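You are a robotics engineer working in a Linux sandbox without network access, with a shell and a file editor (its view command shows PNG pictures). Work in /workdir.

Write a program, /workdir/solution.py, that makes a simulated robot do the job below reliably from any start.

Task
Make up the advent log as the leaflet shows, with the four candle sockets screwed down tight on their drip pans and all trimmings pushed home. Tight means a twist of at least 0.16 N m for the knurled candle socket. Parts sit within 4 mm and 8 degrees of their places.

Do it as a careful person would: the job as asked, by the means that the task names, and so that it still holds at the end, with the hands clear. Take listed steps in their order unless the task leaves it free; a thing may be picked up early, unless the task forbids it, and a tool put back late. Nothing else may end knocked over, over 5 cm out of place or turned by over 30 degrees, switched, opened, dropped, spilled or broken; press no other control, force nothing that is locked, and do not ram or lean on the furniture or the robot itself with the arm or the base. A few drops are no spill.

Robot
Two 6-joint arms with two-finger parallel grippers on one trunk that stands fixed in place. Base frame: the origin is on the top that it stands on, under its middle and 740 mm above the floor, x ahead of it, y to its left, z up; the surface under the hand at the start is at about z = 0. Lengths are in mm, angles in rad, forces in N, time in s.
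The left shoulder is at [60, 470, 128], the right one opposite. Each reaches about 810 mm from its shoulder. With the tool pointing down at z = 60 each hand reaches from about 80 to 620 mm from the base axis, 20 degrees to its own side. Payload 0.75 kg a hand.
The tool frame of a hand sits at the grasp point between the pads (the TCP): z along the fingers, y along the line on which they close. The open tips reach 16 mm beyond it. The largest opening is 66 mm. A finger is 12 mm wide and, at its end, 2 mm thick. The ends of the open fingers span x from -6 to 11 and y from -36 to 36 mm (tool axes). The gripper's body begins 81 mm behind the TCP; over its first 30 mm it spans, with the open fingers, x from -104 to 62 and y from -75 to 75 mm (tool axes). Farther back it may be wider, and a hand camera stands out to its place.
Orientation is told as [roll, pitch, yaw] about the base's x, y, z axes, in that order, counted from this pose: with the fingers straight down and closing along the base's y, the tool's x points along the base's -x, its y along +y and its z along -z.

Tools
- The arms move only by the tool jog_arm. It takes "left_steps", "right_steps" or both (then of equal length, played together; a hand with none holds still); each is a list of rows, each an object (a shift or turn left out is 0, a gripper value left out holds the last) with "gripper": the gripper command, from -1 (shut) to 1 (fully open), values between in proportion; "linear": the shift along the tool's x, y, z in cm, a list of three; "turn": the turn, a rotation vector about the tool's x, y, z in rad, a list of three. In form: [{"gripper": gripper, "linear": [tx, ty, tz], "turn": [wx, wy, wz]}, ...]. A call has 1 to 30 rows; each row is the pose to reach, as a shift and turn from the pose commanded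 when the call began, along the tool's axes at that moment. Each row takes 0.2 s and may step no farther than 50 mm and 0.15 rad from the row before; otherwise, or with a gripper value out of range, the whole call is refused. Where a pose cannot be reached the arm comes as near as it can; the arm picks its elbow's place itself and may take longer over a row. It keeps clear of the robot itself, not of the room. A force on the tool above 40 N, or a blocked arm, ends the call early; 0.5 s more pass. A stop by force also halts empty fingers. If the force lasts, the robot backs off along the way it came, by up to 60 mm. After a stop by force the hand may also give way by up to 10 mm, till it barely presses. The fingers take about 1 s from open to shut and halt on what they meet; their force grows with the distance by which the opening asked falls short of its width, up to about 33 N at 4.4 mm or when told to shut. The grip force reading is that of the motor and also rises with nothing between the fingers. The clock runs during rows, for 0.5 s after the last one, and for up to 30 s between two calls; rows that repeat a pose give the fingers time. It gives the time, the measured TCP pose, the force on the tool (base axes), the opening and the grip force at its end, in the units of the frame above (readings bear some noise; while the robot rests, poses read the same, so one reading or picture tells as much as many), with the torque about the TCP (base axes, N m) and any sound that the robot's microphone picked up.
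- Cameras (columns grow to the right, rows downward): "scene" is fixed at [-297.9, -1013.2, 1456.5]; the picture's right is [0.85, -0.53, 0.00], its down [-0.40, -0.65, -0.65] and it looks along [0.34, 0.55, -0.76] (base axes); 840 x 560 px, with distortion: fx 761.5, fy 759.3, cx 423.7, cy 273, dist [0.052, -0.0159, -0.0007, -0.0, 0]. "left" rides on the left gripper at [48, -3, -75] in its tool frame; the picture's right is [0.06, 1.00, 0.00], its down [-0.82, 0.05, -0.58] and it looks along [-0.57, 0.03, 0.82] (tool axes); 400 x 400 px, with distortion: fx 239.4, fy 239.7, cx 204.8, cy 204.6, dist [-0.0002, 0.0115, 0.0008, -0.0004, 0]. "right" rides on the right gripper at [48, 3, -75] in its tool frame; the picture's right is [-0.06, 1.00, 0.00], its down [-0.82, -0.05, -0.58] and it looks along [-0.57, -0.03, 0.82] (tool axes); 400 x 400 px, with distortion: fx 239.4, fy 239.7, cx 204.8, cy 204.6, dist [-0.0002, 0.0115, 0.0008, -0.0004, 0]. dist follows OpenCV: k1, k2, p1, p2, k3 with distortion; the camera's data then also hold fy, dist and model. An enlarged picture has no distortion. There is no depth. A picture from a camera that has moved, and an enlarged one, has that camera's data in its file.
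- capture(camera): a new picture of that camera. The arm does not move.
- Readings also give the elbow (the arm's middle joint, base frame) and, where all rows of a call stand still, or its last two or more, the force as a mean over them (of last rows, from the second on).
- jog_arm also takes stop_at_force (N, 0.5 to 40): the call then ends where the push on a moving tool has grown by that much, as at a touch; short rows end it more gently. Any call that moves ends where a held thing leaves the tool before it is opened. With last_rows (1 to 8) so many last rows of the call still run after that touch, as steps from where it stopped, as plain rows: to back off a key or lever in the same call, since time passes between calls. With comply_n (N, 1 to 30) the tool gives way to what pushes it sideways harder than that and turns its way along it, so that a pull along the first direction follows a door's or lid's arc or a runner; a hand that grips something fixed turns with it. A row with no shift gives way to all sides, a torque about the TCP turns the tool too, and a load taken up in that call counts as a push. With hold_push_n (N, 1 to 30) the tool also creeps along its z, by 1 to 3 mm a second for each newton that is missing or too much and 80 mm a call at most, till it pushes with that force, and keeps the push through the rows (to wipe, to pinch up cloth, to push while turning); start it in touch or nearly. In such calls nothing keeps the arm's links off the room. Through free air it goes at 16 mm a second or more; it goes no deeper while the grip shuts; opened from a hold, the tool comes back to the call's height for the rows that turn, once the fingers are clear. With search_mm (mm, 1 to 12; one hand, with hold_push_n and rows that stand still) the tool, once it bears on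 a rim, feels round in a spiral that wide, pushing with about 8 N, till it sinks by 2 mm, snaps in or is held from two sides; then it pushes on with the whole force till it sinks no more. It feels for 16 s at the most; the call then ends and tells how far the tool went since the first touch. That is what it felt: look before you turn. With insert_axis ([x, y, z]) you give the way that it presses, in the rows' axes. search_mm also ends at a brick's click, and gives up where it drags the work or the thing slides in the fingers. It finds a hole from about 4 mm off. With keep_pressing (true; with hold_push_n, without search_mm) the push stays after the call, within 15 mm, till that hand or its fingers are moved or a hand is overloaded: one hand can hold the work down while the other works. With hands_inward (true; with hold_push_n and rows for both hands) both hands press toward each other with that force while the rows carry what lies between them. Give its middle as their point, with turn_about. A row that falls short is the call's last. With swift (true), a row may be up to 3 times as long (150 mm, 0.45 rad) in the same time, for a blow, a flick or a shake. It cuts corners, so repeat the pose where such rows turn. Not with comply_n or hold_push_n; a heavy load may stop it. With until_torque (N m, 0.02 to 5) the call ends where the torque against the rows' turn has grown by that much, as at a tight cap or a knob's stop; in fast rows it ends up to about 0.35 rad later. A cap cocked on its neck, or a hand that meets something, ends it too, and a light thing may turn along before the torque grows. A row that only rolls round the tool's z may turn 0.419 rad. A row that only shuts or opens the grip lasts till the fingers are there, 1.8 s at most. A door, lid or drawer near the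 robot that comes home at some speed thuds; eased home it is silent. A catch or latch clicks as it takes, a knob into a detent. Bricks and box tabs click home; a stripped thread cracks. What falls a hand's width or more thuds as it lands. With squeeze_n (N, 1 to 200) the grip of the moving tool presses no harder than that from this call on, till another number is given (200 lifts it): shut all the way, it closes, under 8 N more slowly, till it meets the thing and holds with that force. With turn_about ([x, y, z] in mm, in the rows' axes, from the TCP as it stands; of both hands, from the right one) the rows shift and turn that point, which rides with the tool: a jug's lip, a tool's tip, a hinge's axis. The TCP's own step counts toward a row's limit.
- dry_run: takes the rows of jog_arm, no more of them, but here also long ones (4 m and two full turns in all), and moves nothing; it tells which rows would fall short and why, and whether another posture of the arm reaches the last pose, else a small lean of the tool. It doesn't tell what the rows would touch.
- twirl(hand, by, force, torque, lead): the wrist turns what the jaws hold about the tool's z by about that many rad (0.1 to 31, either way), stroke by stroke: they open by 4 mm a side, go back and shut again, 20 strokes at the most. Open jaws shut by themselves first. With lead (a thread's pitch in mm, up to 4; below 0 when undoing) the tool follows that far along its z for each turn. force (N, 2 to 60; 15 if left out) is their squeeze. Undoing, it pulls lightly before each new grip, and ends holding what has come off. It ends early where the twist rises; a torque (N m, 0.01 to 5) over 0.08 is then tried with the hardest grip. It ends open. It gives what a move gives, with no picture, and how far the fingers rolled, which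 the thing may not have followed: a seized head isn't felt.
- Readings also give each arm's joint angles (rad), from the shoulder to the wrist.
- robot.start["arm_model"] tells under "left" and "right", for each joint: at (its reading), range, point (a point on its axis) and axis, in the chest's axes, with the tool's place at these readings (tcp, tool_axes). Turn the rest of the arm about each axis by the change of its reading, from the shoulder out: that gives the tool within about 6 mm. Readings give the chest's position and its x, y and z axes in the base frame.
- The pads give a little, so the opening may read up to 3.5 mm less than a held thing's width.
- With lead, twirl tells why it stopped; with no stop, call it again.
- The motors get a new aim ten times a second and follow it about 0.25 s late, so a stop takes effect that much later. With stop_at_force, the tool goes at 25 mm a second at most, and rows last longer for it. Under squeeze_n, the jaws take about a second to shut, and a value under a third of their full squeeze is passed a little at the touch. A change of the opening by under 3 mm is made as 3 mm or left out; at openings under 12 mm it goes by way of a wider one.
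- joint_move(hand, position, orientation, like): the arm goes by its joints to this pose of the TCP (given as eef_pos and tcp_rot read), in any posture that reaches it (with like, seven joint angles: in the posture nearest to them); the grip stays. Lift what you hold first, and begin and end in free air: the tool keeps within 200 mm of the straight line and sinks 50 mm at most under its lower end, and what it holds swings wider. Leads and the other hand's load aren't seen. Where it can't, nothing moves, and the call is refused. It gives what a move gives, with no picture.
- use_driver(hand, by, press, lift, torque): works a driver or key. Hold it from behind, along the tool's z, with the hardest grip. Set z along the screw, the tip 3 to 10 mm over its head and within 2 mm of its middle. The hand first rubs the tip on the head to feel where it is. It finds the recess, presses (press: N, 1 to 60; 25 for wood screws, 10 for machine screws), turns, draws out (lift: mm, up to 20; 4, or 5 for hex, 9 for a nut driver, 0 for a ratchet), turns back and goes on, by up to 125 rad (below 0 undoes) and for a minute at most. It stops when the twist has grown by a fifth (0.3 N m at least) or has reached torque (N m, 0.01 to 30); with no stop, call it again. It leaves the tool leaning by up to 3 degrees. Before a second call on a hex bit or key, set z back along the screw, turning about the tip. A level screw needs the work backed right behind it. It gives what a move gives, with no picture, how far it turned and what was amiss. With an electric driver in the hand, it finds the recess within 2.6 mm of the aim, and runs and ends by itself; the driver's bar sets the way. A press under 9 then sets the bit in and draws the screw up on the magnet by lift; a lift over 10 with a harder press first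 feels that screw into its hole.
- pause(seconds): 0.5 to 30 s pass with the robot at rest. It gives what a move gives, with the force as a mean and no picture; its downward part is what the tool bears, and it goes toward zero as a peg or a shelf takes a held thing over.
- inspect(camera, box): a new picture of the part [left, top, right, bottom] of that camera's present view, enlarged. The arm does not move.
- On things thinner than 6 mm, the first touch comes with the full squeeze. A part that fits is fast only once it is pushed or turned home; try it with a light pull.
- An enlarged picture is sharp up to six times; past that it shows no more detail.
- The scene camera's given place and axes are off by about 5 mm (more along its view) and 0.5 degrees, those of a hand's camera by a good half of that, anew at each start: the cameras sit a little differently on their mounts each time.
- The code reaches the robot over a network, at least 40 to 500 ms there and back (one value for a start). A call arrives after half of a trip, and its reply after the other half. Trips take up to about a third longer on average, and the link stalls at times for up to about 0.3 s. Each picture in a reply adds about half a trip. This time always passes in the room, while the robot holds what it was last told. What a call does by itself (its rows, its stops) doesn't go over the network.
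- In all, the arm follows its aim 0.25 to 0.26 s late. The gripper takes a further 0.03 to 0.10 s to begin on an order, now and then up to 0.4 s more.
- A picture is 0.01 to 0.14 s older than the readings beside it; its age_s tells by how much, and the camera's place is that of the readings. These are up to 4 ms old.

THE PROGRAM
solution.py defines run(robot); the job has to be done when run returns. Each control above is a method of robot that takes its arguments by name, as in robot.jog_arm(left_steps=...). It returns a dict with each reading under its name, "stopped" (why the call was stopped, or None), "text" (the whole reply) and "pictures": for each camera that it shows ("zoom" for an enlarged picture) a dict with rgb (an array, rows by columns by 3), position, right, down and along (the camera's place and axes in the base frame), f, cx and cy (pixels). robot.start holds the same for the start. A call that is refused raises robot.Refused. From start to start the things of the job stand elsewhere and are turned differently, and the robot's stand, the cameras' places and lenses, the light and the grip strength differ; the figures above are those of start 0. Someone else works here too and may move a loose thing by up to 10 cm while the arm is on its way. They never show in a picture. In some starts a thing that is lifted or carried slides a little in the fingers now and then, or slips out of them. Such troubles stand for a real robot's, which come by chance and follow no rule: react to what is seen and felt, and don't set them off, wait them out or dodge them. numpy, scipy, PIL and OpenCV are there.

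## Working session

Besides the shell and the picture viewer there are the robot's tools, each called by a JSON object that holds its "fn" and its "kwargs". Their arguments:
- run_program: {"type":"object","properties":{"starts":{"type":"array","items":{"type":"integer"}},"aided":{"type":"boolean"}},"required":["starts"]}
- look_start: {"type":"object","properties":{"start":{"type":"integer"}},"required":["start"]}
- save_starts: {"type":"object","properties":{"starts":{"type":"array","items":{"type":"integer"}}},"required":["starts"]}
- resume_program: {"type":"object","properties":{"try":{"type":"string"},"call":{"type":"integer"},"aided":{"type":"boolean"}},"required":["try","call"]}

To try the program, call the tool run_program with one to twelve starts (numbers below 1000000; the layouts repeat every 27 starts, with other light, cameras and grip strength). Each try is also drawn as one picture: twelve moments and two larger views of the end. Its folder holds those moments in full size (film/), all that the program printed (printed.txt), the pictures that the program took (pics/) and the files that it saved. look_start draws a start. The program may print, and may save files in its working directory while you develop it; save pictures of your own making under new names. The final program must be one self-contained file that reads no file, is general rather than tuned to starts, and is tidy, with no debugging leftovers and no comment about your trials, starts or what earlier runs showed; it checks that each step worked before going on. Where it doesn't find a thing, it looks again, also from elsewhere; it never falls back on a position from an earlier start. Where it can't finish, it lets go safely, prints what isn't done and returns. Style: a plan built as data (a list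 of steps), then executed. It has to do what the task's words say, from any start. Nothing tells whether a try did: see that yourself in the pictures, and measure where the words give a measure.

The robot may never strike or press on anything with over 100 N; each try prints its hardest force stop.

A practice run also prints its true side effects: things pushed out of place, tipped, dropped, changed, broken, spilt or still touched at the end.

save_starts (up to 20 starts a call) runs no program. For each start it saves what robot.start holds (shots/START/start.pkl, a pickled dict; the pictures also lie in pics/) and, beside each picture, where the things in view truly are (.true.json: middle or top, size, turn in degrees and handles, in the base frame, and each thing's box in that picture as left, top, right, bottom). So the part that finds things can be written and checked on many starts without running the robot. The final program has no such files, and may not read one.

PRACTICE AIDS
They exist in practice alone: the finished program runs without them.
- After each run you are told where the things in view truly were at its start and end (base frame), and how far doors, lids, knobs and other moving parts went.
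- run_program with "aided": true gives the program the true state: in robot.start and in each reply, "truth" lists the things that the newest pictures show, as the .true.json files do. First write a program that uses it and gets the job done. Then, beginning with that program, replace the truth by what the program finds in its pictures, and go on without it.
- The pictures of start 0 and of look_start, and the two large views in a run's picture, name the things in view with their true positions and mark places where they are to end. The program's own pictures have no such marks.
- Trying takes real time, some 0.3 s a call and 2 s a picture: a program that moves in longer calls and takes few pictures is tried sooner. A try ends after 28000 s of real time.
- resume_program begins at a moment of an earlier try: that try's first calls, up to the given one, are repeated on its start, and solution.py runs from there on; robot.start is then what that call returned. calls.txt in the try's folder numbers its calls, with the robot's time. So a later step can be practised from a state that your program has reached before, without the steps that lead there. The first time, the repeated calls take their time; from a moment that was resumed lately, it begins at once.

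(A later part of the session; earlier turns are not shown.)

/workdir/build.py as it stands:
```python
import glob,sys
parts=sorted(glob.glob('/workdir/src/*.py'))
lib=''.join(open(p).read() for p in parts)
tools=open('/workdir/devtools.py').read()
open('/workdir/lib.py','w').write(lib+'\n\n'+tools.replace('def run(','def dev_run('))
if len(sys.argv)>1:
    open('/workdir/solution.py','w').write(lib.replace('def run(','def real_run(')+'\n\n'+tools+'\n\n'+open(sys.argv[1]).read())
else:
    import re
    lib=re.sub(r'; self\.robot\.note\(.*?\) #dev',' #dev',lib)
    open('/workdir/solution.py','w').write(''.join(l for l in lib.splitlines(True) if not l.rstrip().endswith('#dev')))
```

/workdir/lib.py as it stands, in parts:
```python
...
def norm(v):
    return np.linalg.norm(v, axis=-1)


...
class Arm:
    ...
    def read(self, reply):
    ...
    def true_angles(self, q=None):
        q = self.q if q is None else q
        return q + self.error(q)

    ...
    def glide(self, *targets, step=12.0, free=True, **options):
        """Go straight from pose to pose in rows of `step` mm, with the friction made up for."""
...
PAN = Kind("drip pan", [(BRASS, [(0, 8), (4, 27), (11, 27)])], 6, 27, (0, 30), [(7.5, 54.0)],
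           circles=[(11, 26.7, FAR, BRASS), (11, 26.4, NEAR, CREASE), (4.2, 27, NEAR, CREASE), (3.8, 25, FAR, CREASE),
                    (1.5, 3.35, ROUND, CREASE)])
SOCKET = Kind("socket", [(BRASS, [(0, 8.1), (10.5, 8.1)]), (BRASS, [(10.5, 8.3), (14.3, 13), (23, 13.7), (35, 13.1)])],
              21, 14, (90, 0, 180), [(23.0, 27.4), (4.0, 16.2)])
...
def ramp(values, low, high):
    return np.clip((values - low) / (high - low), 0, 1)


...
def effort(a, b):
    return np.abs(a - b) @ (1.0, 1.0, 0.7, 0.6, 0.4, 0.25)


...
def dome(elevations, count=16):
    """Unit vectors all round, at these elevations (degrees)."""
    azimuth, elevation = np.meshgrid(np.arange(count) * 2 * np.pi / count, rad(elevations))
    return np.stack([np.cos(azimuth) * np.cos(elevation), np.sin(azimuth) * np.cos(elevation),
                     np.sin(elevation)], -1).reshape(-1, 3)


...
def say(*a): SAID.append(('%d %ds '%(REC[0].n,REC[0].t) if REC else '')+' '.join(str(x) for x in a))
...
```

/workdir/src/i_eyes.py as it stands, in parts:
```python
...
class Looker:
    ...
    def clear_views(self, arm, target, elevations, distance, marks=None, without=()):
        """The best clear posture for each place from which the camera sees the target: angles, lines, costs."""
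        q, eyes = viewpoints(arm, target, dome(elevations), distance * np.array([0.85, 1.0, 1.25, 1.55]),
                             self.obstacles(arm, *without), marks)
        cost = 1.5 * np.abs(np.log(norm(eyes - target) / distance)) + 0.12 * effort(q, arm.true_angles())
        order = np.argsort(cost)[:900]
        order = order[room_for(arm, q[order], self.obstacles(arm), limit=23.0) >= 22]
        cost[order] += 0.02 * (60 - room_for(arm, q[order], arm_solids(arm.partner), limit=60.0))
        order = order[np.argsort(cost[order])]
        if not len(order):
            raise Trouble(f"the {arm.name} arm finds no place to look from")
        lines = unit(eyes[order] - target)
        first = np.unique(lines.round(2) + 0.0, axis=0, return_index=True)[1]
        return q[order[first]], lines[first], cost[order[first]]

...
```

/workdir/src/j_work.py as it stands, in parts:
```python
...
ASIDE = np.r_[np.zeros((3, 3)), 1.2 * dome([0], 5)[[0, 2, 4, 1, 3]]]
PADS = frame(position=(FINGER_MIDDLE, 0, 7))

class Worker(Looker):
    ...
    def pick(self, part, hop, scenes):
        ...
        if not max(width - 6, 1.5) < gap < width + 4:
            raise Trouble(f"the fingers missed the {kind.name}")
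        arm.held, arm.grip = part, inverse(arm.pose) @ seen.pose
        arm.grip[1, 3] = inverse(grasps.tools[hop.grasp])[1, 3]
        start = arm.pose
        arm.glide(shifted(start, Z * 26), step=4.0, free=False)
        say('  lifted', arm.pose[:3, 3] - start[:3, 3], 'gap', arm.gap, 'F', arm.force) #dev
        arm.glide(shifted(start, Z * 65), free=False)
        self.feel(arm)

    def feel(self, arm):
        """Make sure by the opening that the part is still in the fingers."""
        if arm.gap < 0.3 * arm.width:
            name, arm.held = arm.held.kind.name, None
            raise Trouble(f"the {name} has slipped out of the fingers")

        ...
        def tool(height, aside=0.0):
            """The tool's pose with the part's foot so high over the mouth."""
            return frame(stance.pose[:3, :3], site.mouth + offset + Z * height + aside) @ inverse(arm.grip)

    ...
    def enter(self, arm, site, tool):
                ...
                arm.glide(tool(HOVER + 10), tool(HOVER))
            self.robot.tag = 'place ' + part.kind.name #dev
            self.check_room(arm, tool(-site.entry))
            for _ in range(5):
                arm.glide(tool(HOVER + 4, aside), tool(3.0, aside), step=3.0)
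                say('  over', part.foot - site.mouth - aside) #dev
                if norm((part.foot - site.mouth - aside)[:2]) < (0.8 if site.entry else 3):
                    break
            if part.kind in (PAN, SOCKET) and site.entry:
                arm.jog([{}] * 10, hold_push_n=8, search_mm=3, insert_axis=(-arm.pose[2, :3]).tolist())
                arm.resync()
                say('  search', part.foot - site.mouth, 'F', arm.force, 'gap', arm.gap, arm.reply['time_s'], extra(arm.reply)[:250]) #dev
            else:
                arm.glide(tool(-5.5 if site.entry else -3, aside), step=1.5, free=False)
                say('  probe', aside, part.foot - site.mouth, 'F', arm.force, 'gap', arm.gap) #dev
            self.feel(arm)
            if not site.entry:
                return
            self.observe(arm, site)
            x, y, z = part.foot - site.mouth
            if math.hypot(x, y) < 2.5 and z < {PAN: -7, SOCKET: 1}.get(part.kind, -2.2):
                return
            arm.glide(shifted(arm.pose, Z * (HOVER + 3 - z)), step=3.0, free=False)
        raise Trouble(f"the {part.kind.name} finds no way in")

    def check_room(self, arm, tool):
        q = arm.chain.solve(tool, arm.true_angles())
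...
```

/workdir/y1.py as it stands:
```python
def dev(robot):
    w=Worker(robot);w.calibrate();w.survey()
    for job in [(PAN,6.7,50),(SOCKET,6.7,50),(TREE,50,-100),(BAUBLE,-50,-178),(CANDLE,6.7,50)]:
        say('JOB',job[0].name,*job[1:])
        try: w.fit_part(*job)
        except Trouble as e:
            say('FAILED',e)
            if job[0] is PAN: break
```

```bash
cd /workdir; python3 - <<'E'
import re
def sub(f,a,b):
    s=open(f).read();assert s.count(a)==1,(f,a,s.count(a));open(f,'w').write(s.replace(a,b))
sub('src/i_eyes.py','''        cost = 1.5 * np.abs(np.log(norm(eyes - target) / distance)) + 0.12 * effort(q, arm.true_angles())
''','''        cost = (1.5 * np.abs(np.log(norm(eyes - target) / distance)) + 0.12 * effort(q, arm.true_angles())
                + 1.5 * ramp(q[:, 2], 0.85, 0.4) ** 2)
''')
s=open('src/j_work.py').read()
a=s.index("            if part.kind in (PAN, SOCKET) and site.entry:");b=s.index("            self.feel(arm)\n            if not site.entry:")
s=s[:a]+'''            if not site.entry:
                arm.glide(tool(-3, aside), step=1.5, free=False)
                return
            spiral = [tool(-3 - i / 6, aside + WIGGLE[i % 8] * min(2.5, 1 + i / 4)) for i in range(16)]
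            arm.glide(tool(-3, aside), *spiral, tool(-6, aside), step=1.2, free=False)
            say('  probe', aside, part.foot - site.mouth, 'F', arm.force, 'gap', arm.gap) #dev
            if part.kind is not SOCKET and (part.foot - site.mouth)[2] < -3.5:
                arm.glide(tool(-10, (part.foot - site.mouth) * (1, 1, 0)), step=1.5, free=False)
                say('  deeper', part.foot - site.mouth, 'F', arm.force, 'gap', arm.gap) #dev
'''+s[b:]
s=s.replace("            self.feel(arm)\n            if not site.entry:\n                return\n","            self.feel(arm)\n")
s=s.replace("PADS = frame","WIGGLE = dome([0], 8)\nPADS = frame")
open('src/j_work.py','w').write(s)
E
sed -n '/def enter/,/def check_room/p' src/j_work.py; python3 build.py y1.py; python3 fake.py 0 0 5 | tail -5
```

```text
    def enter(self, arm, site, tool):
        """Line the held part up over the site and lower it until it is seen to have gone in."""
        part = arm.held
        for aside in ASIDE:
            for _ in range(3):
                if self.observe(arm, site) < 8:
                    break
                self.check_room(arm, tool(HOVER))
                arm.glide(tool(HOVER + 10), tool(HOVER))
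            self.robot.tag = 'place ' + part.kind.name #dev
            self.check_room(arm, tool(-site.entry))
            for _ in range(5):
                arm.glide(tool(HOVER + 4, aside), tool(3.0, aside), step=3.0)
                say('  over', part.foot - site.mouth - aside) #dev
                if norm((part.foot - site.mouth - aside)[:2]) < (0.8 if site.entry else 3):
                    break
            if not site.entry:
                arm.glide(tool(-3, aside), step=1.5, free=False)
                return
            spiral = [tool(-3 - i / 6, aside + WIGGLE[i % 8] * min(2.5, 1 + i / 4)) for i in range(16)]
            arm.glide(tool(-3, aside), *spiral, tool(-6, aside), step=1.2, free=False)
            say('  probe', aside, part.foot - site.mouth, 'F', arm.force, 'gap', arm.gap) #dev
            if part.kind is not SOCKET and (part.foot - site.mouth)[2] < -3.5:
                arm.glide(tool(-10, (part.foot - site.mouth) * (1, 1, 0)), step=1.5, free=False)
                say('  deeper', part.foot - site.mouth, 'F', arm.force, 'gap', arm.gap) #dev
            self.feel(arm)
            self.observe(arm, site)
            x, y, z = part.foot - site.mouth
            if math.hypot(x, y) < 2.5 and z < {PAN: -7, SOCKET: 1}.get(part.kind, -2.2):
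                return
            arm.glide(shifted(arm.pose, Z * (HOVER + 3 - z)), step=3.0, free=False)
        raise Trouble(f"the {part.kind.name} finds no way in")

    def check_room(self, arm, tool):
0 calls 1160 t 2252 cpu 24 {'TROUBLE no way to take the tree': 4, 'FAILED tree it would not go in place': 1, 'TROUBLE no way to take the bauble': 4, 'FAILED bauble it would not go in place': 1}
5 calls 1200 t 2326 cpu 23 {}
```

{"fn": "run_program", "kwargs": {"starts": [2,5,9,13], "aided": true}}

```text
start 2: the program ran to its end; ended at 1572 s after 824 calls; force stops 0; side effects: none; picture: runs/018_start2/film.png
truly, at the start (base frame, mm): brass drip pan middle [262.0, 289.0, 24.0], turned -90.0 degrees; red advent candle middle [262.0, 413.0, 56.0], turned -90.0 degrees; brass drip pan middle [240.0, 98.0, 6.0], turned 128.0 degrees; red advent candle middle [330.0, 413.0, 56.0], turned -90.0 degrees; brass drip pan middle [552.0, 298.0, 6.0], turned 148.0 degrees; red advent candle middle [398.0, 413.0, 56.0], turned -90.0 degrees; brass drip pan middle [227.0, 199.0, 6.0], turned 65.0 degrees; red advent candle middle [466.0, 413.0, 56.0], turned -90.0 degrees; mini fir tree middle [456.0, -354.0, 54.0], turned -89.0 degrees; mini fir tree middle [387.0, -274.0, 54.0], turned -89.0 degrees; gold star pick middle [486.0, -192.0, 7.0], turned -29.0 degrees; pine cone pick middle [319.0, -275.0, 40.0], turned -89.0 degrees; pine cone pick middle [388.0, -354.0, 40.0], turned -89.0 degrees; pink bauble pick middle [202.0, -303.0, 11.0], turned -160.0 degrees; pink bauble pick middle [320.0, -355.0, 35.0], turned -89.0 degrees; poinsettia pick middle [591.0, -335.0, 25.0], turned 48.0 degrees
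truly, at the end (base frame, mm): brass drip pan middle [262.0, 289.0, 24.0], turned -90.0 degrees; red advent candle middle [262.0, 413.0, 56.0], turned -90.0 degrees; brass drip pan middle [380.0, 69.0, 42.0], turned 146.0 degrees; red advent candle middle [330.0, 413.0, 56.0], turned -90.0 degrees; brass drip pan middle [552.0, 298.0, 6.0], turned 148.0 degrees; red advent candle middle [183.0, -143.0, 10.0], turned 0.0 degrees; brass drip pan middle [227.0, 199.0, 6.0], turned 65.0 degrees; red advent candle middle [466.0, 413.0, 56.0], turned -90.0 degrees; mini fir tree middle [427.0, -80.0, 66.0], turned -79.0 degrees; gold star pick middle [486.0, -192.0, 7.0], turned -29.0 degrees; pine cone pick middle [320.0, -275.0, 40.0], turned -89.0 degrees; pine cone pick middle [389.0, -354.0, 40.0], turned -89.0 degrees; pink bauble pick middle [327.0, -159.0, 47.0], turned 135.0 degrees; pink bauble pick middle [321.0, -355.0, 35.0], turned -89.0 degrees; poinsettia pick middle [591.0, -335.0, 25.0], turned 48.0 degrees; knurled candle socket middle [556.0, 427.0, 14.0], turned -151.0 degrees
real 1626 s, cpu 88

start 5: the program ran to its end; ended at 1289 s after 775 calls; force stops 0; side effects: none; picture: runs/018_start5/film.png
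truly, at the start (base frame, mm): brass drip pan middle [262.0, 289.0, 24.0], turned -90.0 degrees; red advent candle middle [262.0, 413.0, 56.0], turned -90.0 degrees; brass drip pan middle [253.0, 43.0, 6.0], turned 180.0 degrees; red advent candle middle [330.0, 413.0, 56.0], turned -90.0 degrees; brass drip pan middle [212.0, 209.0, 6.0], turned 64.0 degrees; red advent candle middle [398.0, 413.0, 56.0], turned -90.0 degrees; brass drip pan middle [374.0, 272.0, 24.0], turned 79.0 degrees; red advent candle middle [466.0, 413.0, 56.0], turned -90.0 degrees; mini fir tree middle [490.0, -126.0, 14.0], turned -168.0 degrees; mini fir tree middle [385.0, -211.0, 14.0], turned 65.0 degrees; gold star pick middle [521.0, -241.0, 7.0], turned -158.0 degrees; pine cone pick middle [636.0, -296.0, 34.0], turned -24.0 degrees; pine cone pick middle [398.0, -355.0, 40.0], turned -90.0 degrees; pink bauble pick middle [195.0, -101.0, 11.0], turned 150.0 degrees; pink bauble pick middle [330.0, -355.0, 35.0], turned -90.0 degrees; poinsettia pick middle [197.0, -322.0, 25.0], turned 77.0 degrees
truly, at the end (base frame, mm): brass drip pan middle [262.0, 289.0, 24.0], turned -90.0 degrees; red advent candle middle [262.0, 413.0, 56.0], turned -90.0 degrees; brass drip pan middle [386.0, 59.0, 42.0], turned -110.0 degrees; red advent candle middle [330.0, 413.0, 56.0], turned -90.0 degrees; brass drip pan middle [212.0, 209.0, 6.0], turned 64.0 degrees; red advent candle middle [385.0, 60.0, 106.0], turned -137.0 degrees; brass drip pan middle [374.0, 272.0, 24.0], turned 79.0 degrees; red advent candle middle [466.0, 413.0, 56.0], turned -90.0 degrees; mini fir tree middle [385.0, -211.0, 14.0], turned 65.0 degrees; gold star pick middle [521.0, -241.0, 7.0], turned -158.0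 degrees; pine cone pick middle [636.0, -296.0, 34.0], turned -24.0 degrees; pine cone pick middle [398.0, -355.0, 40.0], turned -90.0 degrees; pink bauble pick middle [325.0, -168.0, 47.0], turned -97.0 degrees; pink bauble pick middle [330.0, -355.0, 35.0], turned -90.0 degrees; poinsettia pick middle [197.0, -322.0, 25.0], turned 77.0 degrees; knurled candle socket middle [569.0, 397.0, 14.0], turned -150.0 degrees
real 1371 s, cpu 89

start 9: the program ran to its end; ended at 2185 s after 1184 calls; force stops 0; side effects: none; picture: runs/018_start9/film.png
truly, at the start (base frame, mm): brass drip pan middle [262.0, 289.0, 24.0], turned -90.0 degrees; red advent candle middle [262.0, 413.0, 56.0], turned -90.0 degrees; brass drip pan middle [364.0, 267.0, 24.0], turned -146.0 degrees; red advent candle middle [330.0, 413.0, 56.0], turned -90.0 degrees; brass drip pan middle [561.0, 347.0, 6.0], turned 14.0 degrees; red advent candle middle [398.0, 413.0, 56.0], turned -90.0 degrees; brass drip pan middle [470.0, 261.0, 24.0], turned 56.0 degrees; red advent candle middle [466.0, 413.0, 56.0], turned -90.0 degrees; mini fir tree middle [479.0, -203.0, 14.0], turned -54.0 degrees; mini fir tree middle [398.0, -275.0, 54.0], turned -90.0 degrees; gold star pick middle [625.0, -338.0, 7.0], turned 41.0 degrees; pine cone pick middle [330.0, -275.0, 40.0], turned -90.0 degrees; pine cone pick middle [604.0, -255.0, 34.0], turned 94.0 degrees; pink bauble pick middle [230.0, -135.0, 11.0], turned -125.0 degrees; pink bauble pick middle [330.0, -355.0, 35.0], turned -90.0 degrees; poinsettia pick middle [212.0, -366.0, 25.0], turned 159.0 degrees
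truly, at the end (base frame, mm): brass drip pan middle [262.0, 289.0, 24.0], turned -90.0 degrees; red advent candle middle [262.0, 413.0, 56.0], turned -90.0 degrees; brass drip pan middle [381.0, 68.0, 42.0], turned 23.0 degrees; red advent candle middle [330.0, 413.0, 56.0], turned -90.0 degrees; brass drip pan middle [561.0, 347.0, 6.0], turned 14.0 degrees; red advent candle middle [179.0, 128.0, 11.0], turned -134.0 degrees; brass drip pan middle [470.0, 261.0, 24.0], turned 56.0 degrees; red advent candle middle [466.0, 413.0, 56.0], turned -90.0 degrees; mini fir tree middle [398.0, -275.0, 54.0], turned -90.0 degrees; gold star pick middle [625.0, -338.0, 7.0], turned 41.0 degrees; pine cone pick middle [330.0, -275.0, 40.0], turned -90.0 degrees; pine cone pick middle [604.0, -255.0, 34.0], turned 94.0 degrees; pink bauble pick middle [330.0, -160.0, 47.0], turned -56.0 degrees; pink bauble pick middle [330.0, -355.0, 35.0], turned -90.0 degrees; poinsettia pick middle [212.0, -366.0, 25.0], turned 159.0 degrees; knurled candle socket middle [207.0, 463.0, 14.0], turned -8.0 degrees
real 2442 s, cpu 108

start 13: the program ran to its end; ended at 1735 s after 1003 calls; force stops 1, the hardest at 40 N; side effects: none; picture: runs/018_start13/film.png
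truly, at the start (base frame, mm): brass drip pan middle [252.0, 284.0, 24.0], turned -88.0 degrees; red advent candle middle [248.0, 408.0, 56.0], turned -88.0 degrees; brass drip pan middle [351.0, 274.0, 24.0], turned 40.0 degrees; red advent candle middle [316.0, 410.0, 56.0], turned -88.0 degrees; brass drip pan middle [206.0, 169.0, 6.0], turned -37.0 degrees; red advent candle middle [384.0, 412.0, 56.0], turned -88.0 degrees; brass drip pan middle [455.0, 290.0, 24.0], turned -88.0 degrees; red advent candle middle [452.0, 414.0, 56.0], turned -88.0 degrees; mini fir tree middle [445.0, -338.0, 54.0], turned -89.0 degrees; mini fir tree middle [376.0, -259.0, 54.0], turned -89.0 degrees; gold star pick middle [444.0, -258.0, 52.0], turned -89.0 degrees; pine cone pick middle [308.0, -260.0, 40.0], turned -89.0 degrees; pine cone pick middle [544.0, -378.0, 34.0], turned -87.0 degrees; pink bauble pick middle [251.0, -200.0, 11.0], turned 142.0 degrees; pink bauble pick middle [584.0, -297.0, 11.0], turned 128.0 degrees; poinsettia pick middle [241.0, -340.0, 31.0], turned -89.0 degrees
truly, at the end (base frame, mm): brass drip pan middle [252.0, 284.0, 24.0], turned -88.0 degrees; red advent candle middle [248.0, 408.0, 56.0], turned -88.0 degrees; brass drip pan middle [351.0, 274.0, 24.0], turned 40.0 degrees; red advent candle middle [316.0, 410.0, 56.0], turned -88.0 degrees; brass drip pan middle [385.0, 74.0, 42.0], turned -35.0 degrees; red advent candle middle [379.0, 78.0, 114.0], turned -103.0 degrees; brass drip pan middle [455.0, 290.0, 24.0], turned -88.0 degrees; red advent candle middle [452.0, 414.0, 56.0], turned -88.0 degrees; mini fir tree middle [445.0, -338.0, 54.0], turned -89.0 degrees; mini fir tree middle [426.0, -78.0, 66.0], turned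 -79.0 degrees; gold star pick middle [444.0, -258.0, 52.0], turned -89.0 degrees; pine cone pick middle [308.0, -260.0, 40.0], turned -89.0 degrees; pine cone pick middle [544.0, -378.0, 34.0], turned -87.0 degrees; pink bauble pick middle [324.0, -154.0, 47.0], turned 14.0 degrees; pink bauble pick middle [584.0, -297.0, 11.0], turned 128.0 degrees; poinsettia pick middle [241.0, -340.0, 31.0], turned -89.0 degrees
real 1800 s, cpu 97
```

```bash
cd /workdir; grep -v "found\|   reg\|socket q" runs/018_start5/log.txt | cut -c1-330
```

```text
23 34s left cal 9 [ 0.  -0.4 -0.1 -1.5 -0.3 -0.2] [-1.7 -2.2  5.2]
44 65s right cal 9 [-1.1 -0.5 -0.7  3.4  0.3  1. ] [ 1.6 -0.2  0.3]
93 114s log [378.5  10.2  36.2] -0.023224083290010154 [(array([366.2, 343.1,  -0. ]), np.float64(0.19)), (array([ 365.9, -312.8,   -0. ]), np.float64(0.18)), (array([531.8,   9.9,   0. ]), np.float64(0.22))]
93 114s JOB drip pan 6.7 50
97 150s  sight drip pan [255.   43.    6.3] t0 q0.28 -> drip pan [254.9  43.    5.2] t0 q0.43
97 150s  hop left pitch 0 w 54 cost 0.5 [385.2  60.2  36.1] 0.0 final
101 154s   pre [0.  0.4 0.1] q 0.46 bias -1.0
105 161s   grip miss [ 1.1  0.4 -0.2] gap 52.9 of 54.0 F [-1.  -0.1  0.5]
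106 163s   lifted [ 1.2 -0.9 25.6] gap 52.9 F [ 0.5  0.3 -6.5]
116 176s   observe drip pan [386.4  59.5  67.5] t1 q0.43 foot change [-0.3  0.5  0.6] axis change 0.6 at [ 1.2 -0.6 13.3]
117 179s   over [-0.1  0.4 -1.1]
119 187s   probe [0. 0. 0.] [ 0.2  0.1 -8.1] F [ 10.2 -14.5  -1.4] gap 52.9
120 188s   deeper [ 0.9 -0.6 -8.7] F [-0.7  1.9  2. ] gap 52.9
125 193s   observe drip pan [385.   59.8  45.5] t5 q0.43 foot change [-0.8  1.2 -0.1] axis change 4.9 at [-0.4  0.  -8.6]
135 208s  sight drip pan [385.2  60.2  42.1] t0 q0.43 -> drip pan [385.2  59.7  41.4] t0 q0.42
135 208s  home? [-0.1 -0.5 -0.8] tilt 0.0
135 208s JOB socket 6.7 50
139 212s  sight socket [425.2 375.9  31.8] t90 q0.43 -> socket [425.6 375.7  32. ] t90 q0.54
139 212s  hop left pitch -82 w 27 cost 1.6 [324.5  35.2  35.9] 0.0 
144 220s   pre [0.3 0.2 0.4] q 0.59 bias -0.0
148 226s   grip miss [ 0.5 -0.2 -0.9] gap 26.5 of 27.4 F [-3.   0.6  0.6]
149 228s   lifted [-0.1  0.3 26.1] gap 26.5 F [-0.4 -1.  -6.9]
164 245s   observe socket [324.7  32.9  69.3] t3 q0.46 foot change [ 0.3  0.4 -0.9] axis change 2.7 at [-0.8 -1.8 12.5]
165 247s   over [-1.9 -1.9  2.8]
176 264s  sight socket [324.5  35.2  56.9] t0 q0.54 -> socket [324.4  34.9  58.3] t0 q0.57
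176 264s  hop left pitch 0 w 27 cost 0.2 [385.2  60.2  38.1] 0.0 final
180 269s   pre [ 0.6 -1.  -0.5] q 0.43 bias 1.0
184 275s   grip miss [1.2 0.2 1.1] gap 26.2 of 27.4 F [ 5.6 -8.8  0.9]
185 277s   lifted [ 0.1  0.2 24.2] gap 26.2 F [ 0.1  0.1 -6. ]
195 290s   observe socket [386.1  62.3  80.5] t2 q0.40 foot change [-0.8  0.1 -1.1] axis change 2.2 at [ 0.1  2.  11.3]
196 292s   over [2.  0.7 1.7]
197 295s   over [0.2 0.6 2.3]
199 304s   probe [0. 0. 0.] [-0.   0.4 -7.3] F [  9.4 -12.3  -0.1] gap 26.2
204 309s   observe socket [384.9  59.9  62.8] t1 q0.36 foot change [ 0.  -0.9  0.7] axis change 0.8 at [ 0.1 -0.4 -6.3]
206 369s   twirl [ 1.8 -1.7 26.6] 41.4 369.6 None | fingers rolled: 6.318 strokes: 8
208 412s   twirl [-5.9 -1.9 23.1] 38.0 412.7 the grip shut on nothing | fingers rolled: 1.623 strokes: 2 stopped: the grip shut on nothing
217 424s  sight socket [385.2  60.2  59.1] t0 q0.57 -> socket [386.6  59.9  61.3] t0 q0.33
217 424s  home? [ 1.4 -0.3  2.2] tilt 0.0
217 424s JOB tree 50 -100
222 433s  sight tree [ 489.6 -119.8   14.1] t107 q0.36 -> tree [ 490.1 -120.    13.5] t105 q0.40
222 433s  hop right pitch -90 w 32 cost 4.4 [328.5 -89.8  25.1] 0.0 
223 436s  TROUBLE the right arm cannot reach there
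231 449s  sight tree [ 490.1 -120.    12.5] t105 q0.40 -> tree [ 490.1 -119.9   13.6] t105 q0.40
231 449s  hop right pitch -90 w 32 cost 4.1 [328.5 -89.8  25.1] 0.0 
232 451s  TROUBLE the right arm cannot reach there
240 464s  sight tree [ 490.1 -119.9   12.6] t105 q0.40 -> tree [ 490.3 -119.6   13.8] t105 q0.40
240 464s  hop right pitch -82 w 15 cost 4.4 [ 328.4 -167.8   25.2] 0.0 
244 470s   pre [-0.5 -0.3 -0.2] q 0.42 bias 1.0
248 476s   grip miss [ 0.3 -0.6  0.7] gap 13.3 of 14.8 F [-2.3 -3.7 -0.5]
249 478s   lifted [-1.   0.4 26.8] gap 13.3 F [ 0.4 -0.1 -4.2]
262 496s   observe tree [ 324.9 -168.3  107.5] t3 q0.32 foot change [-0.9  0.1  1. ] axis change 3.0 at [-2.3  2.2 17.4]
263 499s   over [0.8 1.2 3.9]
264 501s   over [1.6 1.2 2.5]
265 504s   over [-0.9  3.   3.3]
266 506s   over [1.4 0.1 4.3]
267 508s   over [-0.5 -0.5  3.1]
269 517s   probe [0. 0. 0.] [ 0.   0.1 -7. ] F [-1.7 -2.4  3.5] gap 13.6
270 519s   deeper [ -0.1   0.4 -10.8] F [-3.2 -2.8  4.7] gap 13.6
275 523s   observe tree [ 326.  -167.7   79.1] t2 q0.38 foot change [-1.7 -2.4  0.3] axis change 2.3 at [ -1.9  -1.9 -11.1]
283 534s   observe tree [ 328.4 -166.5  103.1] t2 q0.27 foot change [ 2.4  1.8 -0.1] axis change 0.4 at [ 0.7 -0.2 12.9]
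284 536s   over [-1.1  1.   2.5]
285 539s   over [ 1.3 -1.5  3.3]
286 541s   over [-1.1  1.7  3.3]
287 544s   over [ 0.6 -0.2  3.3]
289 553s   probe [0. 0. 0.] [-0.8 -0.6 -6.9] F [-3.8 -4.5  4.2] gap 13.6
290 554s   deeper [-0.8 -0.3 -8.6] F [-2.8 -2.4  5.1] gap 13.6
296 563s   observe tree [ 326.3 -170.7   79.1] t2 q0.35 foot change [-2.6 -3.8 -1.6] axis change 1.9 at [ -3.5  -4.2 -11.1]
303 572s   observe tree [ 328.1 -169.3  103.1] t2 q0.30 foot change [4.1 4.3 1.6] axis change 4.4 at [ 0.4  0.4 12.9]
309 580s   observe tree [ 330.8 -169.5   99.3] t1 q0.31 foot change [-0.1 -0.5 -0. ] axis change 0.9 at [ 1.6 -2.2  9.1]
310 582s   over [0.7 1.  2.3]
311 585s   over [-0.6  0.5  3. ]
313 594s   probe [0. 0. 0.] [-0.3 -0.3 -6.8] F [ 0.7 -4.2  2.9] gap 13.6
314 595s   deeper [-0.7  0.  -8.6] F [-0.1 -3.6  5.2] gap 13.6
319 601s   observe tree [ 327.3 -168.1   81.1] t1 q0.31 foot change [-0.5  0.6  0.3] axis change 1.0 at [-1.4  0.6 -9.1]
329 615s  sight tree [ 328.4 -167.8   79.2] t0 q0.40 -> tree [ 326.7 -166.2   69.3] t0 q0.42
329 615s  hop right pitch 0 w 32 cost 0.2 [428.6 -89.9  18.6] 0.0 final
334 621s   pre [ 2.1 -0.2 -0.7] q 0.47 bias 0.0
338 627s   grip miss [0.5 1.3 0.7] gap 30.8 of 32.0 F [ 0.6 -0.7  0.8]
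339 629s   lifted [-0.7 -0.5 26.3] gap 30.8 F [-0.2  0.5 -5.1]
352 646s   observe tree [426.  -91.3 108.8] t1 q0.24 foot change [-2.2 -1.3  4.4] axis change 0.9 at [-1.3 -0.2 18.2]
353 649s   over [-1.3 -0.1  1.4]
354 652s   over [ 0.7 -0.3  3.5]
356 661s   probe [0. 0. 0.] [ 0.1  0.5 -5.9] F [-3.8 -5.2  2.6] gap 30.6
357 662s   deeper [  0.3   0.1 -10.6] F [1.9 0.6 3.1] gap 30.6
364 670s   observe tree [427.4 -89.8  79. ] t1 q0.30 foot change [-0.2 -0.3 -0. ] axis change 1.3 at [ -0.8  -0.4 -11.6]
365 672s   press 8 [-0.3 -0.7 -0.2] F [9.  9.3 7.2] gap 30.6 
366 673s   press 8.0 [-0.4 -0.5 -0.5] F [ 6.3  6.5 13.1] gap 30.6 
367 675s   press 15.0 [-0.1 -0.3 -0.4] F [ 3.9  3.1 17.7] gap 30.6 
368 676s   press 22.0 [-0.1 -0.3 -0.5] F [ 2.9  3.4 22. ] gap 30.6 
369 678s   press 29.0 [ 0.2 -0.2 -0.1] F [ 7.   6.4 33.8] gap 30.6 
381 694s  sight tree [427.7 -90.6  72.6] t0 q0.42 -> tree [430.7 -92.9  69.1] t0 q0.37
381 694s  home? [ 3.  -2.4 -3.6] tilt 0.0
381 694s JOB bauble -50 -178
386 699s  sight bauble [203.7 -89.7  15.3] t75 q0.36 -> bauble [204.2 -89.8  15. ] t74 q0.44
386 699s  hop right pitch -45 w 30 cost 0.7 [ 326.6 -167.2   25.2] 0.0 
391 706s   pre [-0.2  0.6  0.6] q 0.47 bias -0.0
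395 711s   grip miss [-0.6  0.9 -0.4] gap 27.6 of 29.6 F [3.3 4.8 1.3]
396 714s   lifted [-0.  -0.1 24.9] gap 27.6 F [ 0.3  0.6 -4.8]
405 727s   observe bauble [ 324.2 -168.2   95.3] t2 q0.24 foot change [-4.   1.1  0.8] axis change 1.3 at [-2.9  0.  16.1]
406 730s   over [-0.3 -0.1  2.5]
408 739s   probe [0. 0. 0.] [ 0.1  0.  -8.9] F [2.1 1.2 2.5] gap 27.6
409 740s   deeper [-0.3  0.  -9.5] F [-2.2 -2.3  2.1] gap 27.6
414 748s   observe bauble [ 326.3 -167.8   70. ] t1 q0.31 foot change [-0.3 -0.  -0.1] axis change 1.3 at [-0.3  0.3 -9.2]
423 760s  sight bauble [ 326.6 -167.2   68.2] t0 q0.44 -> bauble [ 327.6 -167.6   62.3] t0 q0.46
423 760s  hop right pitch 0 w 30 cost 0.2 [ 326.7 -167.2   18.2] 0.0 final
427 765s   pre [-0.1 -0.4  0. ] q 0.56 bias 0.0
431 771s   grip miss [0.1 0.4 1.1] gap 28.1 of 29.6 F [ 1.8  1.2 -0.4]
432 773s   lifted [-1.5 -1.3 25.6] gap 28.1 F [ 0.4  0.9 -4.9]
441 784s   observe bauble [ 325.5 -166.    93. ] t2 q0.27 foot change [-0.1  1.9 -0.3] axis change 1.6 at [-0.8  2.3 13.7]
442 787s   over [-1.  -0.4  2.5]
443 789s   over [-0.2 -0.3  3.1]
445 798s   probe [0. 0. 0.] [-0.5 -0.5 -6.4] F [-4.4 -6.2  0.2] gap 28.1
446 800s   deeper [-0.7 -0.5 -9.7] F [1.2 1.3 2.9] gap 28.1
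450 804s   observe bauble [ 325.  -167.3   68.9] t2 q-0.01 foot change [-0.8  1.7 -0. ] axis change 1.9 at [ -1.6   1.3 -10.3]
451 806s   press 8 [-2.3  0.1  4.7] F [-3.7 -4.   1.2] gap 28.1 
452 807s   press 15.0 [-1.7  0.2  0.8] F [ 0.7  1.6 15.3] gap 28.1 
453 809s   press 15.0 [-0.4  0.3  0.2] F [-2.  -2.6 13.3] gap 28.1 
454 810s   press 22.0 [-0.1  0.2  0.2] F [-0.9 -1.3 22.6] gap 27.8 
455 811s   press 29.0 [-0.4 -0.6 -5.6] F [ 0.8  0.5 26.4] gap 26.0 
466 827s  sight bauble [ 326.7 -167.2   61.2] t0 q0.46 -> bauble [ 326.7 -167.9   62.1] t0 q0.46
466 827s  home? [ 0.  -0.7  0.8] tilt 0.0
466 827s JOB candle 6.7 50
471 834s  sight candle [399.6 413.1  67.1] t0 q0.32 -> candle [400.  412.8  66.5] t0 q0.56
471 834s  hop left pitch 0 w 21 cost 0.2 [386.3  60.1  52.1] 0.0 final
475 840s   pre [ 0.1  0.1 -0.9] q 0.56 bias 0.0
479 846s   grip miss [ 1.8  0.7 -0.5] gap 19.6 of 21.0 F [ 0.1  0.2 -1. ]
480 848s   lifted [-0.5 -0.2 27.9] gap 19.6 F [ 1.4  0.3 -4.9]
494 867s   observe candle [387.6  62.1 135.8] t2 q0.52 foot change [ 0.5 -0.7 -6.8] axis change 1.8 at [0.1 0.6 7.7]
506 881s   observe candle [387.2  63.  149.7] t1 q0.59 foot change [ 1.7  1.7 -0.1] axis change 0.6 at [ 0.8  1.2 21.6]
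507 884s   over [ 0.2 -0.4  1.8]
509 893s   probe [0. 0. 0.] [ 0.3  0.3 -8.1] F [ 11.4 -14.5   2.5] gap 19.3
510 894s   deeper [ 0.4  0.3 -9.7] F [ 6.3 -9.9  0.4] gap 19.3
517 901s   observe candle [386.7  62.6 123.7] t2 q0.58 foot change [ 1.1 -1.3  7. ] axis change 2.4 at [ 0.9 -0.8 -4.4]
518 903s   press 8 [ 0.8 -0.1 11.6] F [-7.6 10.7 -2.2] gap 19.3 
519 905s   press 8.0 [ 0.6 -0.4  8.2] F [ 3.8 -4.6  9.2] gap 19.3 
520 906s   press 8.0 [ 0.9 -0.6  7.8] F [ 7.4 -9.6 15.2] gap 19.3 
521 907s   press 15.0 [ 1.  -0.7  8.1] F [ 1.9 -2.5 18.5] gap 19.3 
522 909s   press 22.0 [ 1.7 -0.1  7.7] F [ 3.3 -4.3 24.9] gap 19.6 
523 910s   press 27.1 [ 1.8 -0.1  7.7] F [-4.2  5.6 23.9] gap 19.6 
524 912s   press 33.2 [1.4 0.3 3. ] F [ 3.8 -3.4 27.9] gap 19.6 
525 913s   press 33.2 [ 1.   0.9 -1.8] F [ 4.4 -4.3 28. ] gap 19.6 
526 915s   press 33.2 [ 0.6  0.7 -7.2] F [ 1.8 -1.  28.7] gap 19.6 
538 931s  sight candle [387.5  61.8 107.1] t0 q0.56 -> candle [386.2  59.5 116.4] t0 q0.54
538 931s  home? [-1.2 -2.2  9.3] tilt 0.0
543 936s  sight candle [386.2  59.5 116.4] t0 q0.54 -> candle [386.1  59.  116.1] t0 q0.54
543 936s  hop left pitch 0 w 21 cost 0.2 [387.5  61.8  52.1] 0.0 final
547 942s   pre [ 0.5  0.5 -0.6] q 0.55 bias 0.0
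551 949s   grip miss [ 0.8  0.1 -1. ] gap 19.6 of 21.0 F [-5.2  6.3 -0.1]
552 951s   lifted [ 0.5 -0.5 29.9] gap 19.6 F [-0.6  1.3 -4.5]
566 968s   observe candle [389.7  65.3 131. ] t2 q0.53 foot change [ 1.3  1.  -7. ] axis change 1.6 at [0.9 2.8 2.8]
578 983s   observe candle [389.4  63.4 136. ] t0 q0.57 foot change [-0.1  0.1  0.5] axis change 0.2 at [1.9 1.3 7.9]
579 986s   over [-0.4 -2.4  5.1]
580 988s   over [-0.4 -0.5  1.5]
582 997s   probe [0. 0. 0.] [ 0.5 -0.3 -6.6] F [ 10.6 -13.9   2. ] gap 19.6
583 998s   deeper [ 0.7 -0.6 -9.6] F [ 10.2 -14.3   1.5] gap 19.6
590 1005s   observe candle [388.4  61.3 126. ] t1 q0.60 foot change [0.6 0.1 8.1] axis change 0.6 at [ 1.5 -0.4 -2.1]
596 1013s   observe candle [388.   61.3 130.8] t1 q0.50 foot change [ 0.4  0.2 -8.4] axis change 0.4 at [ 1.3 -0.3  2.7]
604 1026s   observe candle [387.3  61.  135.6] t0 q0.56 foot change [ 0.1  0.2 -0.1] axis change 0.2 at [ 0.1 -1.   7.5]
605 1028s   over [-1.   0.8  0.4]
606 1031s   over [0.2 0.8 2. ]
608 1040s   probe [0. 0. 0.] [ 1.1 -0.2 -5.9] F [ 3.5 -6.9 -0.7] gap 19.3
609 1041s   deeper [ 1.  0. -8.] F [  9.4 -12.8   3.2] gap 19.3
620 1055s   observe candle [388.4  62.  125.5] t1 q0.56 foot change [ 0.7 -0.9  3.5] axis change 1.6 at [ 2.  -0.6 -2.7]
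621 1057s   press 8 [ 0.5  1.1 13.4] F [-7.5  9.7 -3.3] gap 19.3 
622 1059s   press 8.0 [ 0.8  1.  11.5] F [ 3.  -2.7  3.9] gap 19.3 
623 1060s   press 15.0 [0.8 0.9 4.4] F [-3.   5.8  5. ] gap 19.3 
624 1062s   press 15.0 [1.3 0.3 4.2] F [ 3.8 -4.9 18.4] gap 19.3 
625 1063s   press 22.0 [ 1.9 -0.1  2.5] F [ 8.  -8.6 26.3] gap 19.6 
626 1065s   press 25.7 [ 2.1 -0.1  1.1] F [ 5.5 -6.6 27.3] gap 19.6 
627 1066s   press 28.4 [ 2.1 -0.2 -1. ] F [ 6.3 -6.2 26.7] gap 19.6 
628 1067s   press 31.7 [ 1.1  1.1 -6.2] F [-3.8  6.4 22.2] gap 19.6 
640 1085s  sight candle [387.5  61.8 107.1] t0 q0.54 -> candle [386.5  59.9 116.3] t0 q0.55
640 1085s  home? [-0.9 -1.8  9.1] tilt 0.0
644 1089s  sight candle [386.5  59.9 116.3] t0 q0.55 -> candle [386.4  60.1 116.4] t0 q0.55
644 1089s  hop left pitch 0 w 21 cost 0.2 [387.5  61.8  52.1] 0.0 final
648 1095s   pre [-0.1  0.1 -0.6] q 0.53 bias 0.0
652 1102s   grip miss [ 0.5  1.7 -4. ] gap 19.6 of 21.0 F [ 6.  -8.1  2.2]
653 1104s   lifted [ 0.  -0.  28.7] gap 19.6 F [-1.1  1.1 -5.4]
667 1122s   observe candle [392.7  64.9 136.9] t3 q0.52 foot change [ 2.6  0.4 -3.4] axis change 2.5 at [4.1 0.7 8.8]
668 1124s   over [ 0.3 -0.1  4.1]
670 1134s   probe [0. 0. 0.] [-0.4  0.5 -7.3] F [ 11.6 -14.7   2.1] gap 19.6
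671 1135s   deeper [-0.1  0.6 -9.5] F [  7.9 -11.4  -0.6] gap 19.6
676 1141s   observe candle [384.6  62.8 125.4] t2 q0.44 foot change [-1.4 -1.5  9.1] axis change 2.2 at [ 0.9 -0.2 -2.7]
677 1143s   press 8 [ 0.5  0.1 15.2] F [-6.4  8.8 -1.6] gap 19.3 
678 1144s   press 8.0 [ 0.6  0.2 14.3] F [-4.5  4.7  1.3] gap 19.3 
679 1146s   press 15.0 [ 0.7  0.2 14.1] F [-7.   9.1 10.6] gap 19.3 
680 1147s   press 22.0 [ 1.2 -0.4 13.8] F [ 3.6 -2.5 23.6] gap 19.6 
681 1148s   press 28.4 [ 1.8  0.  13.5] F [-6.8 11.3 23.1] gap 19.6 
682 1150s   press 35.3 [1.2 0.7 5.1] F [ 3.6 -1.7 27.6] gap 19.6 
683 1151s   press 35.3 [ 1.2  0.9 -3.3] F [ 4.7 -3.6 28.3] gap 19.6 
696 1170s  sight candle [385.5  61.4 107.1] t0 q0.55 -> candle [386.5  59.8 116.5] t0 q0.59
696 1170s  home? [ 1.  -1.7  9.4] tilt 0.0
701 1174s  sight candle [386.5  59.8 116.5] t0 q0.59 -> candle [387.   60.2 116.3] t0 q0.59
701 1174s  hop left pitch 0 w 21 cost 0.2 [385.5  61.4  52.1] 0.0 final
705 1180s   pre [-0.2  0.2 -0.6] q 0.57 bias 0.0
709 1187s   grip miss [1.  0.3 0.1] gap 19.6 of 21.0 F [-2.2  2.1 -0.6]
710 1189s   lifted [ 0.1 -0.  26.8] gap 19.6 F [-2.   1.4 -4.9]
724 1207s   observe candle [387.7  63.2 125.3] t2 q0.52 foot change [  3.2   0.2 -14.8] axis change 1.9 at [-0.1 -0.5 -2.8]
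732 1216s   observe candle [386.5  61.1 154.9] t1 q0.60 foot change [-1.6 -0.5  8.4] axis change 1.4 at [-2.3 -1.8 26.8]
738 1223s   observe candle [388.4  60.9 133.2] t1 q0.53 foot change [ 1.2  0.2 -1.5] axis change 0.8 at [ 1.4 -0.9  5.1]
739 1226s   over [-0.6 -1.5  5.5]
740 1228s   over [ 0.6 -1.9  4.1]
741 1231s   over [0.8 1.5 0.5]
742 1233s   over [-0.3  0.8  3.1]
743 1236s   over [0.2 1.1 1.5]
745 1245s   probe [0. 0. 0.] [ 0.3 -0.1 -7.7] F [ 11.3 -15.2   2.3] gap 19.3
746 1246s   deeper [ -0.2   0.  -13.1] F [ 11.6 -14.7   1.2] gap 19.3
755 1258s   observe candle [387.4  62.7 122.5] t2 q0.58 foot change [ 1.7 -0.5  7.8] axis change 2.4 at [ 1.2 -0.4 -5.6]
756 1260s   press 8 [ 1.3  0.5 10.4] F [-6.   9.5 -0.8] gap 19.3 
757 1262s   press 8.0 [1.1 0.4 8.4] F [ 4.7 -5.5 12.5] gap 19.3 
758 1263s   press 15.0 [1.4 0.  8.2] F [ 0.   1.  16.7] gap 19.3 
759 1265s   press 22.0 [ 1.7 -0.   5.9] F [ 7.4 -8.4 26.8] gap 19.6 
760 1266s   press 25.2 [ 1.8 -0.2  5.8] F [ 1.7 -1.4 25.3] gap 19.6 
761 1267s   press 29.9 [ 1.8 -0.2  3. ] F [ 3.5 -2.2 28.2] gap 19.6 
762 1269s   press 31.7 [ 1.4  0.2 -2.2] F [ 4.3 -4.7 26.9] gap 19.6 
763 1270s   press 31.7 [ 1.2  0.5 -5.9] F [ 3.6 -3.3 27. ] gap 19.6 
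775 1288s  sight candle [387.7  62.  107.1] t0 q0.59 -> candle [386.   60.  116.2] t0 q0.55
775 1288s  home? [-1.7 -2.   9. ] tilt 0.0
775 1288s FAILED it would not go in place
```

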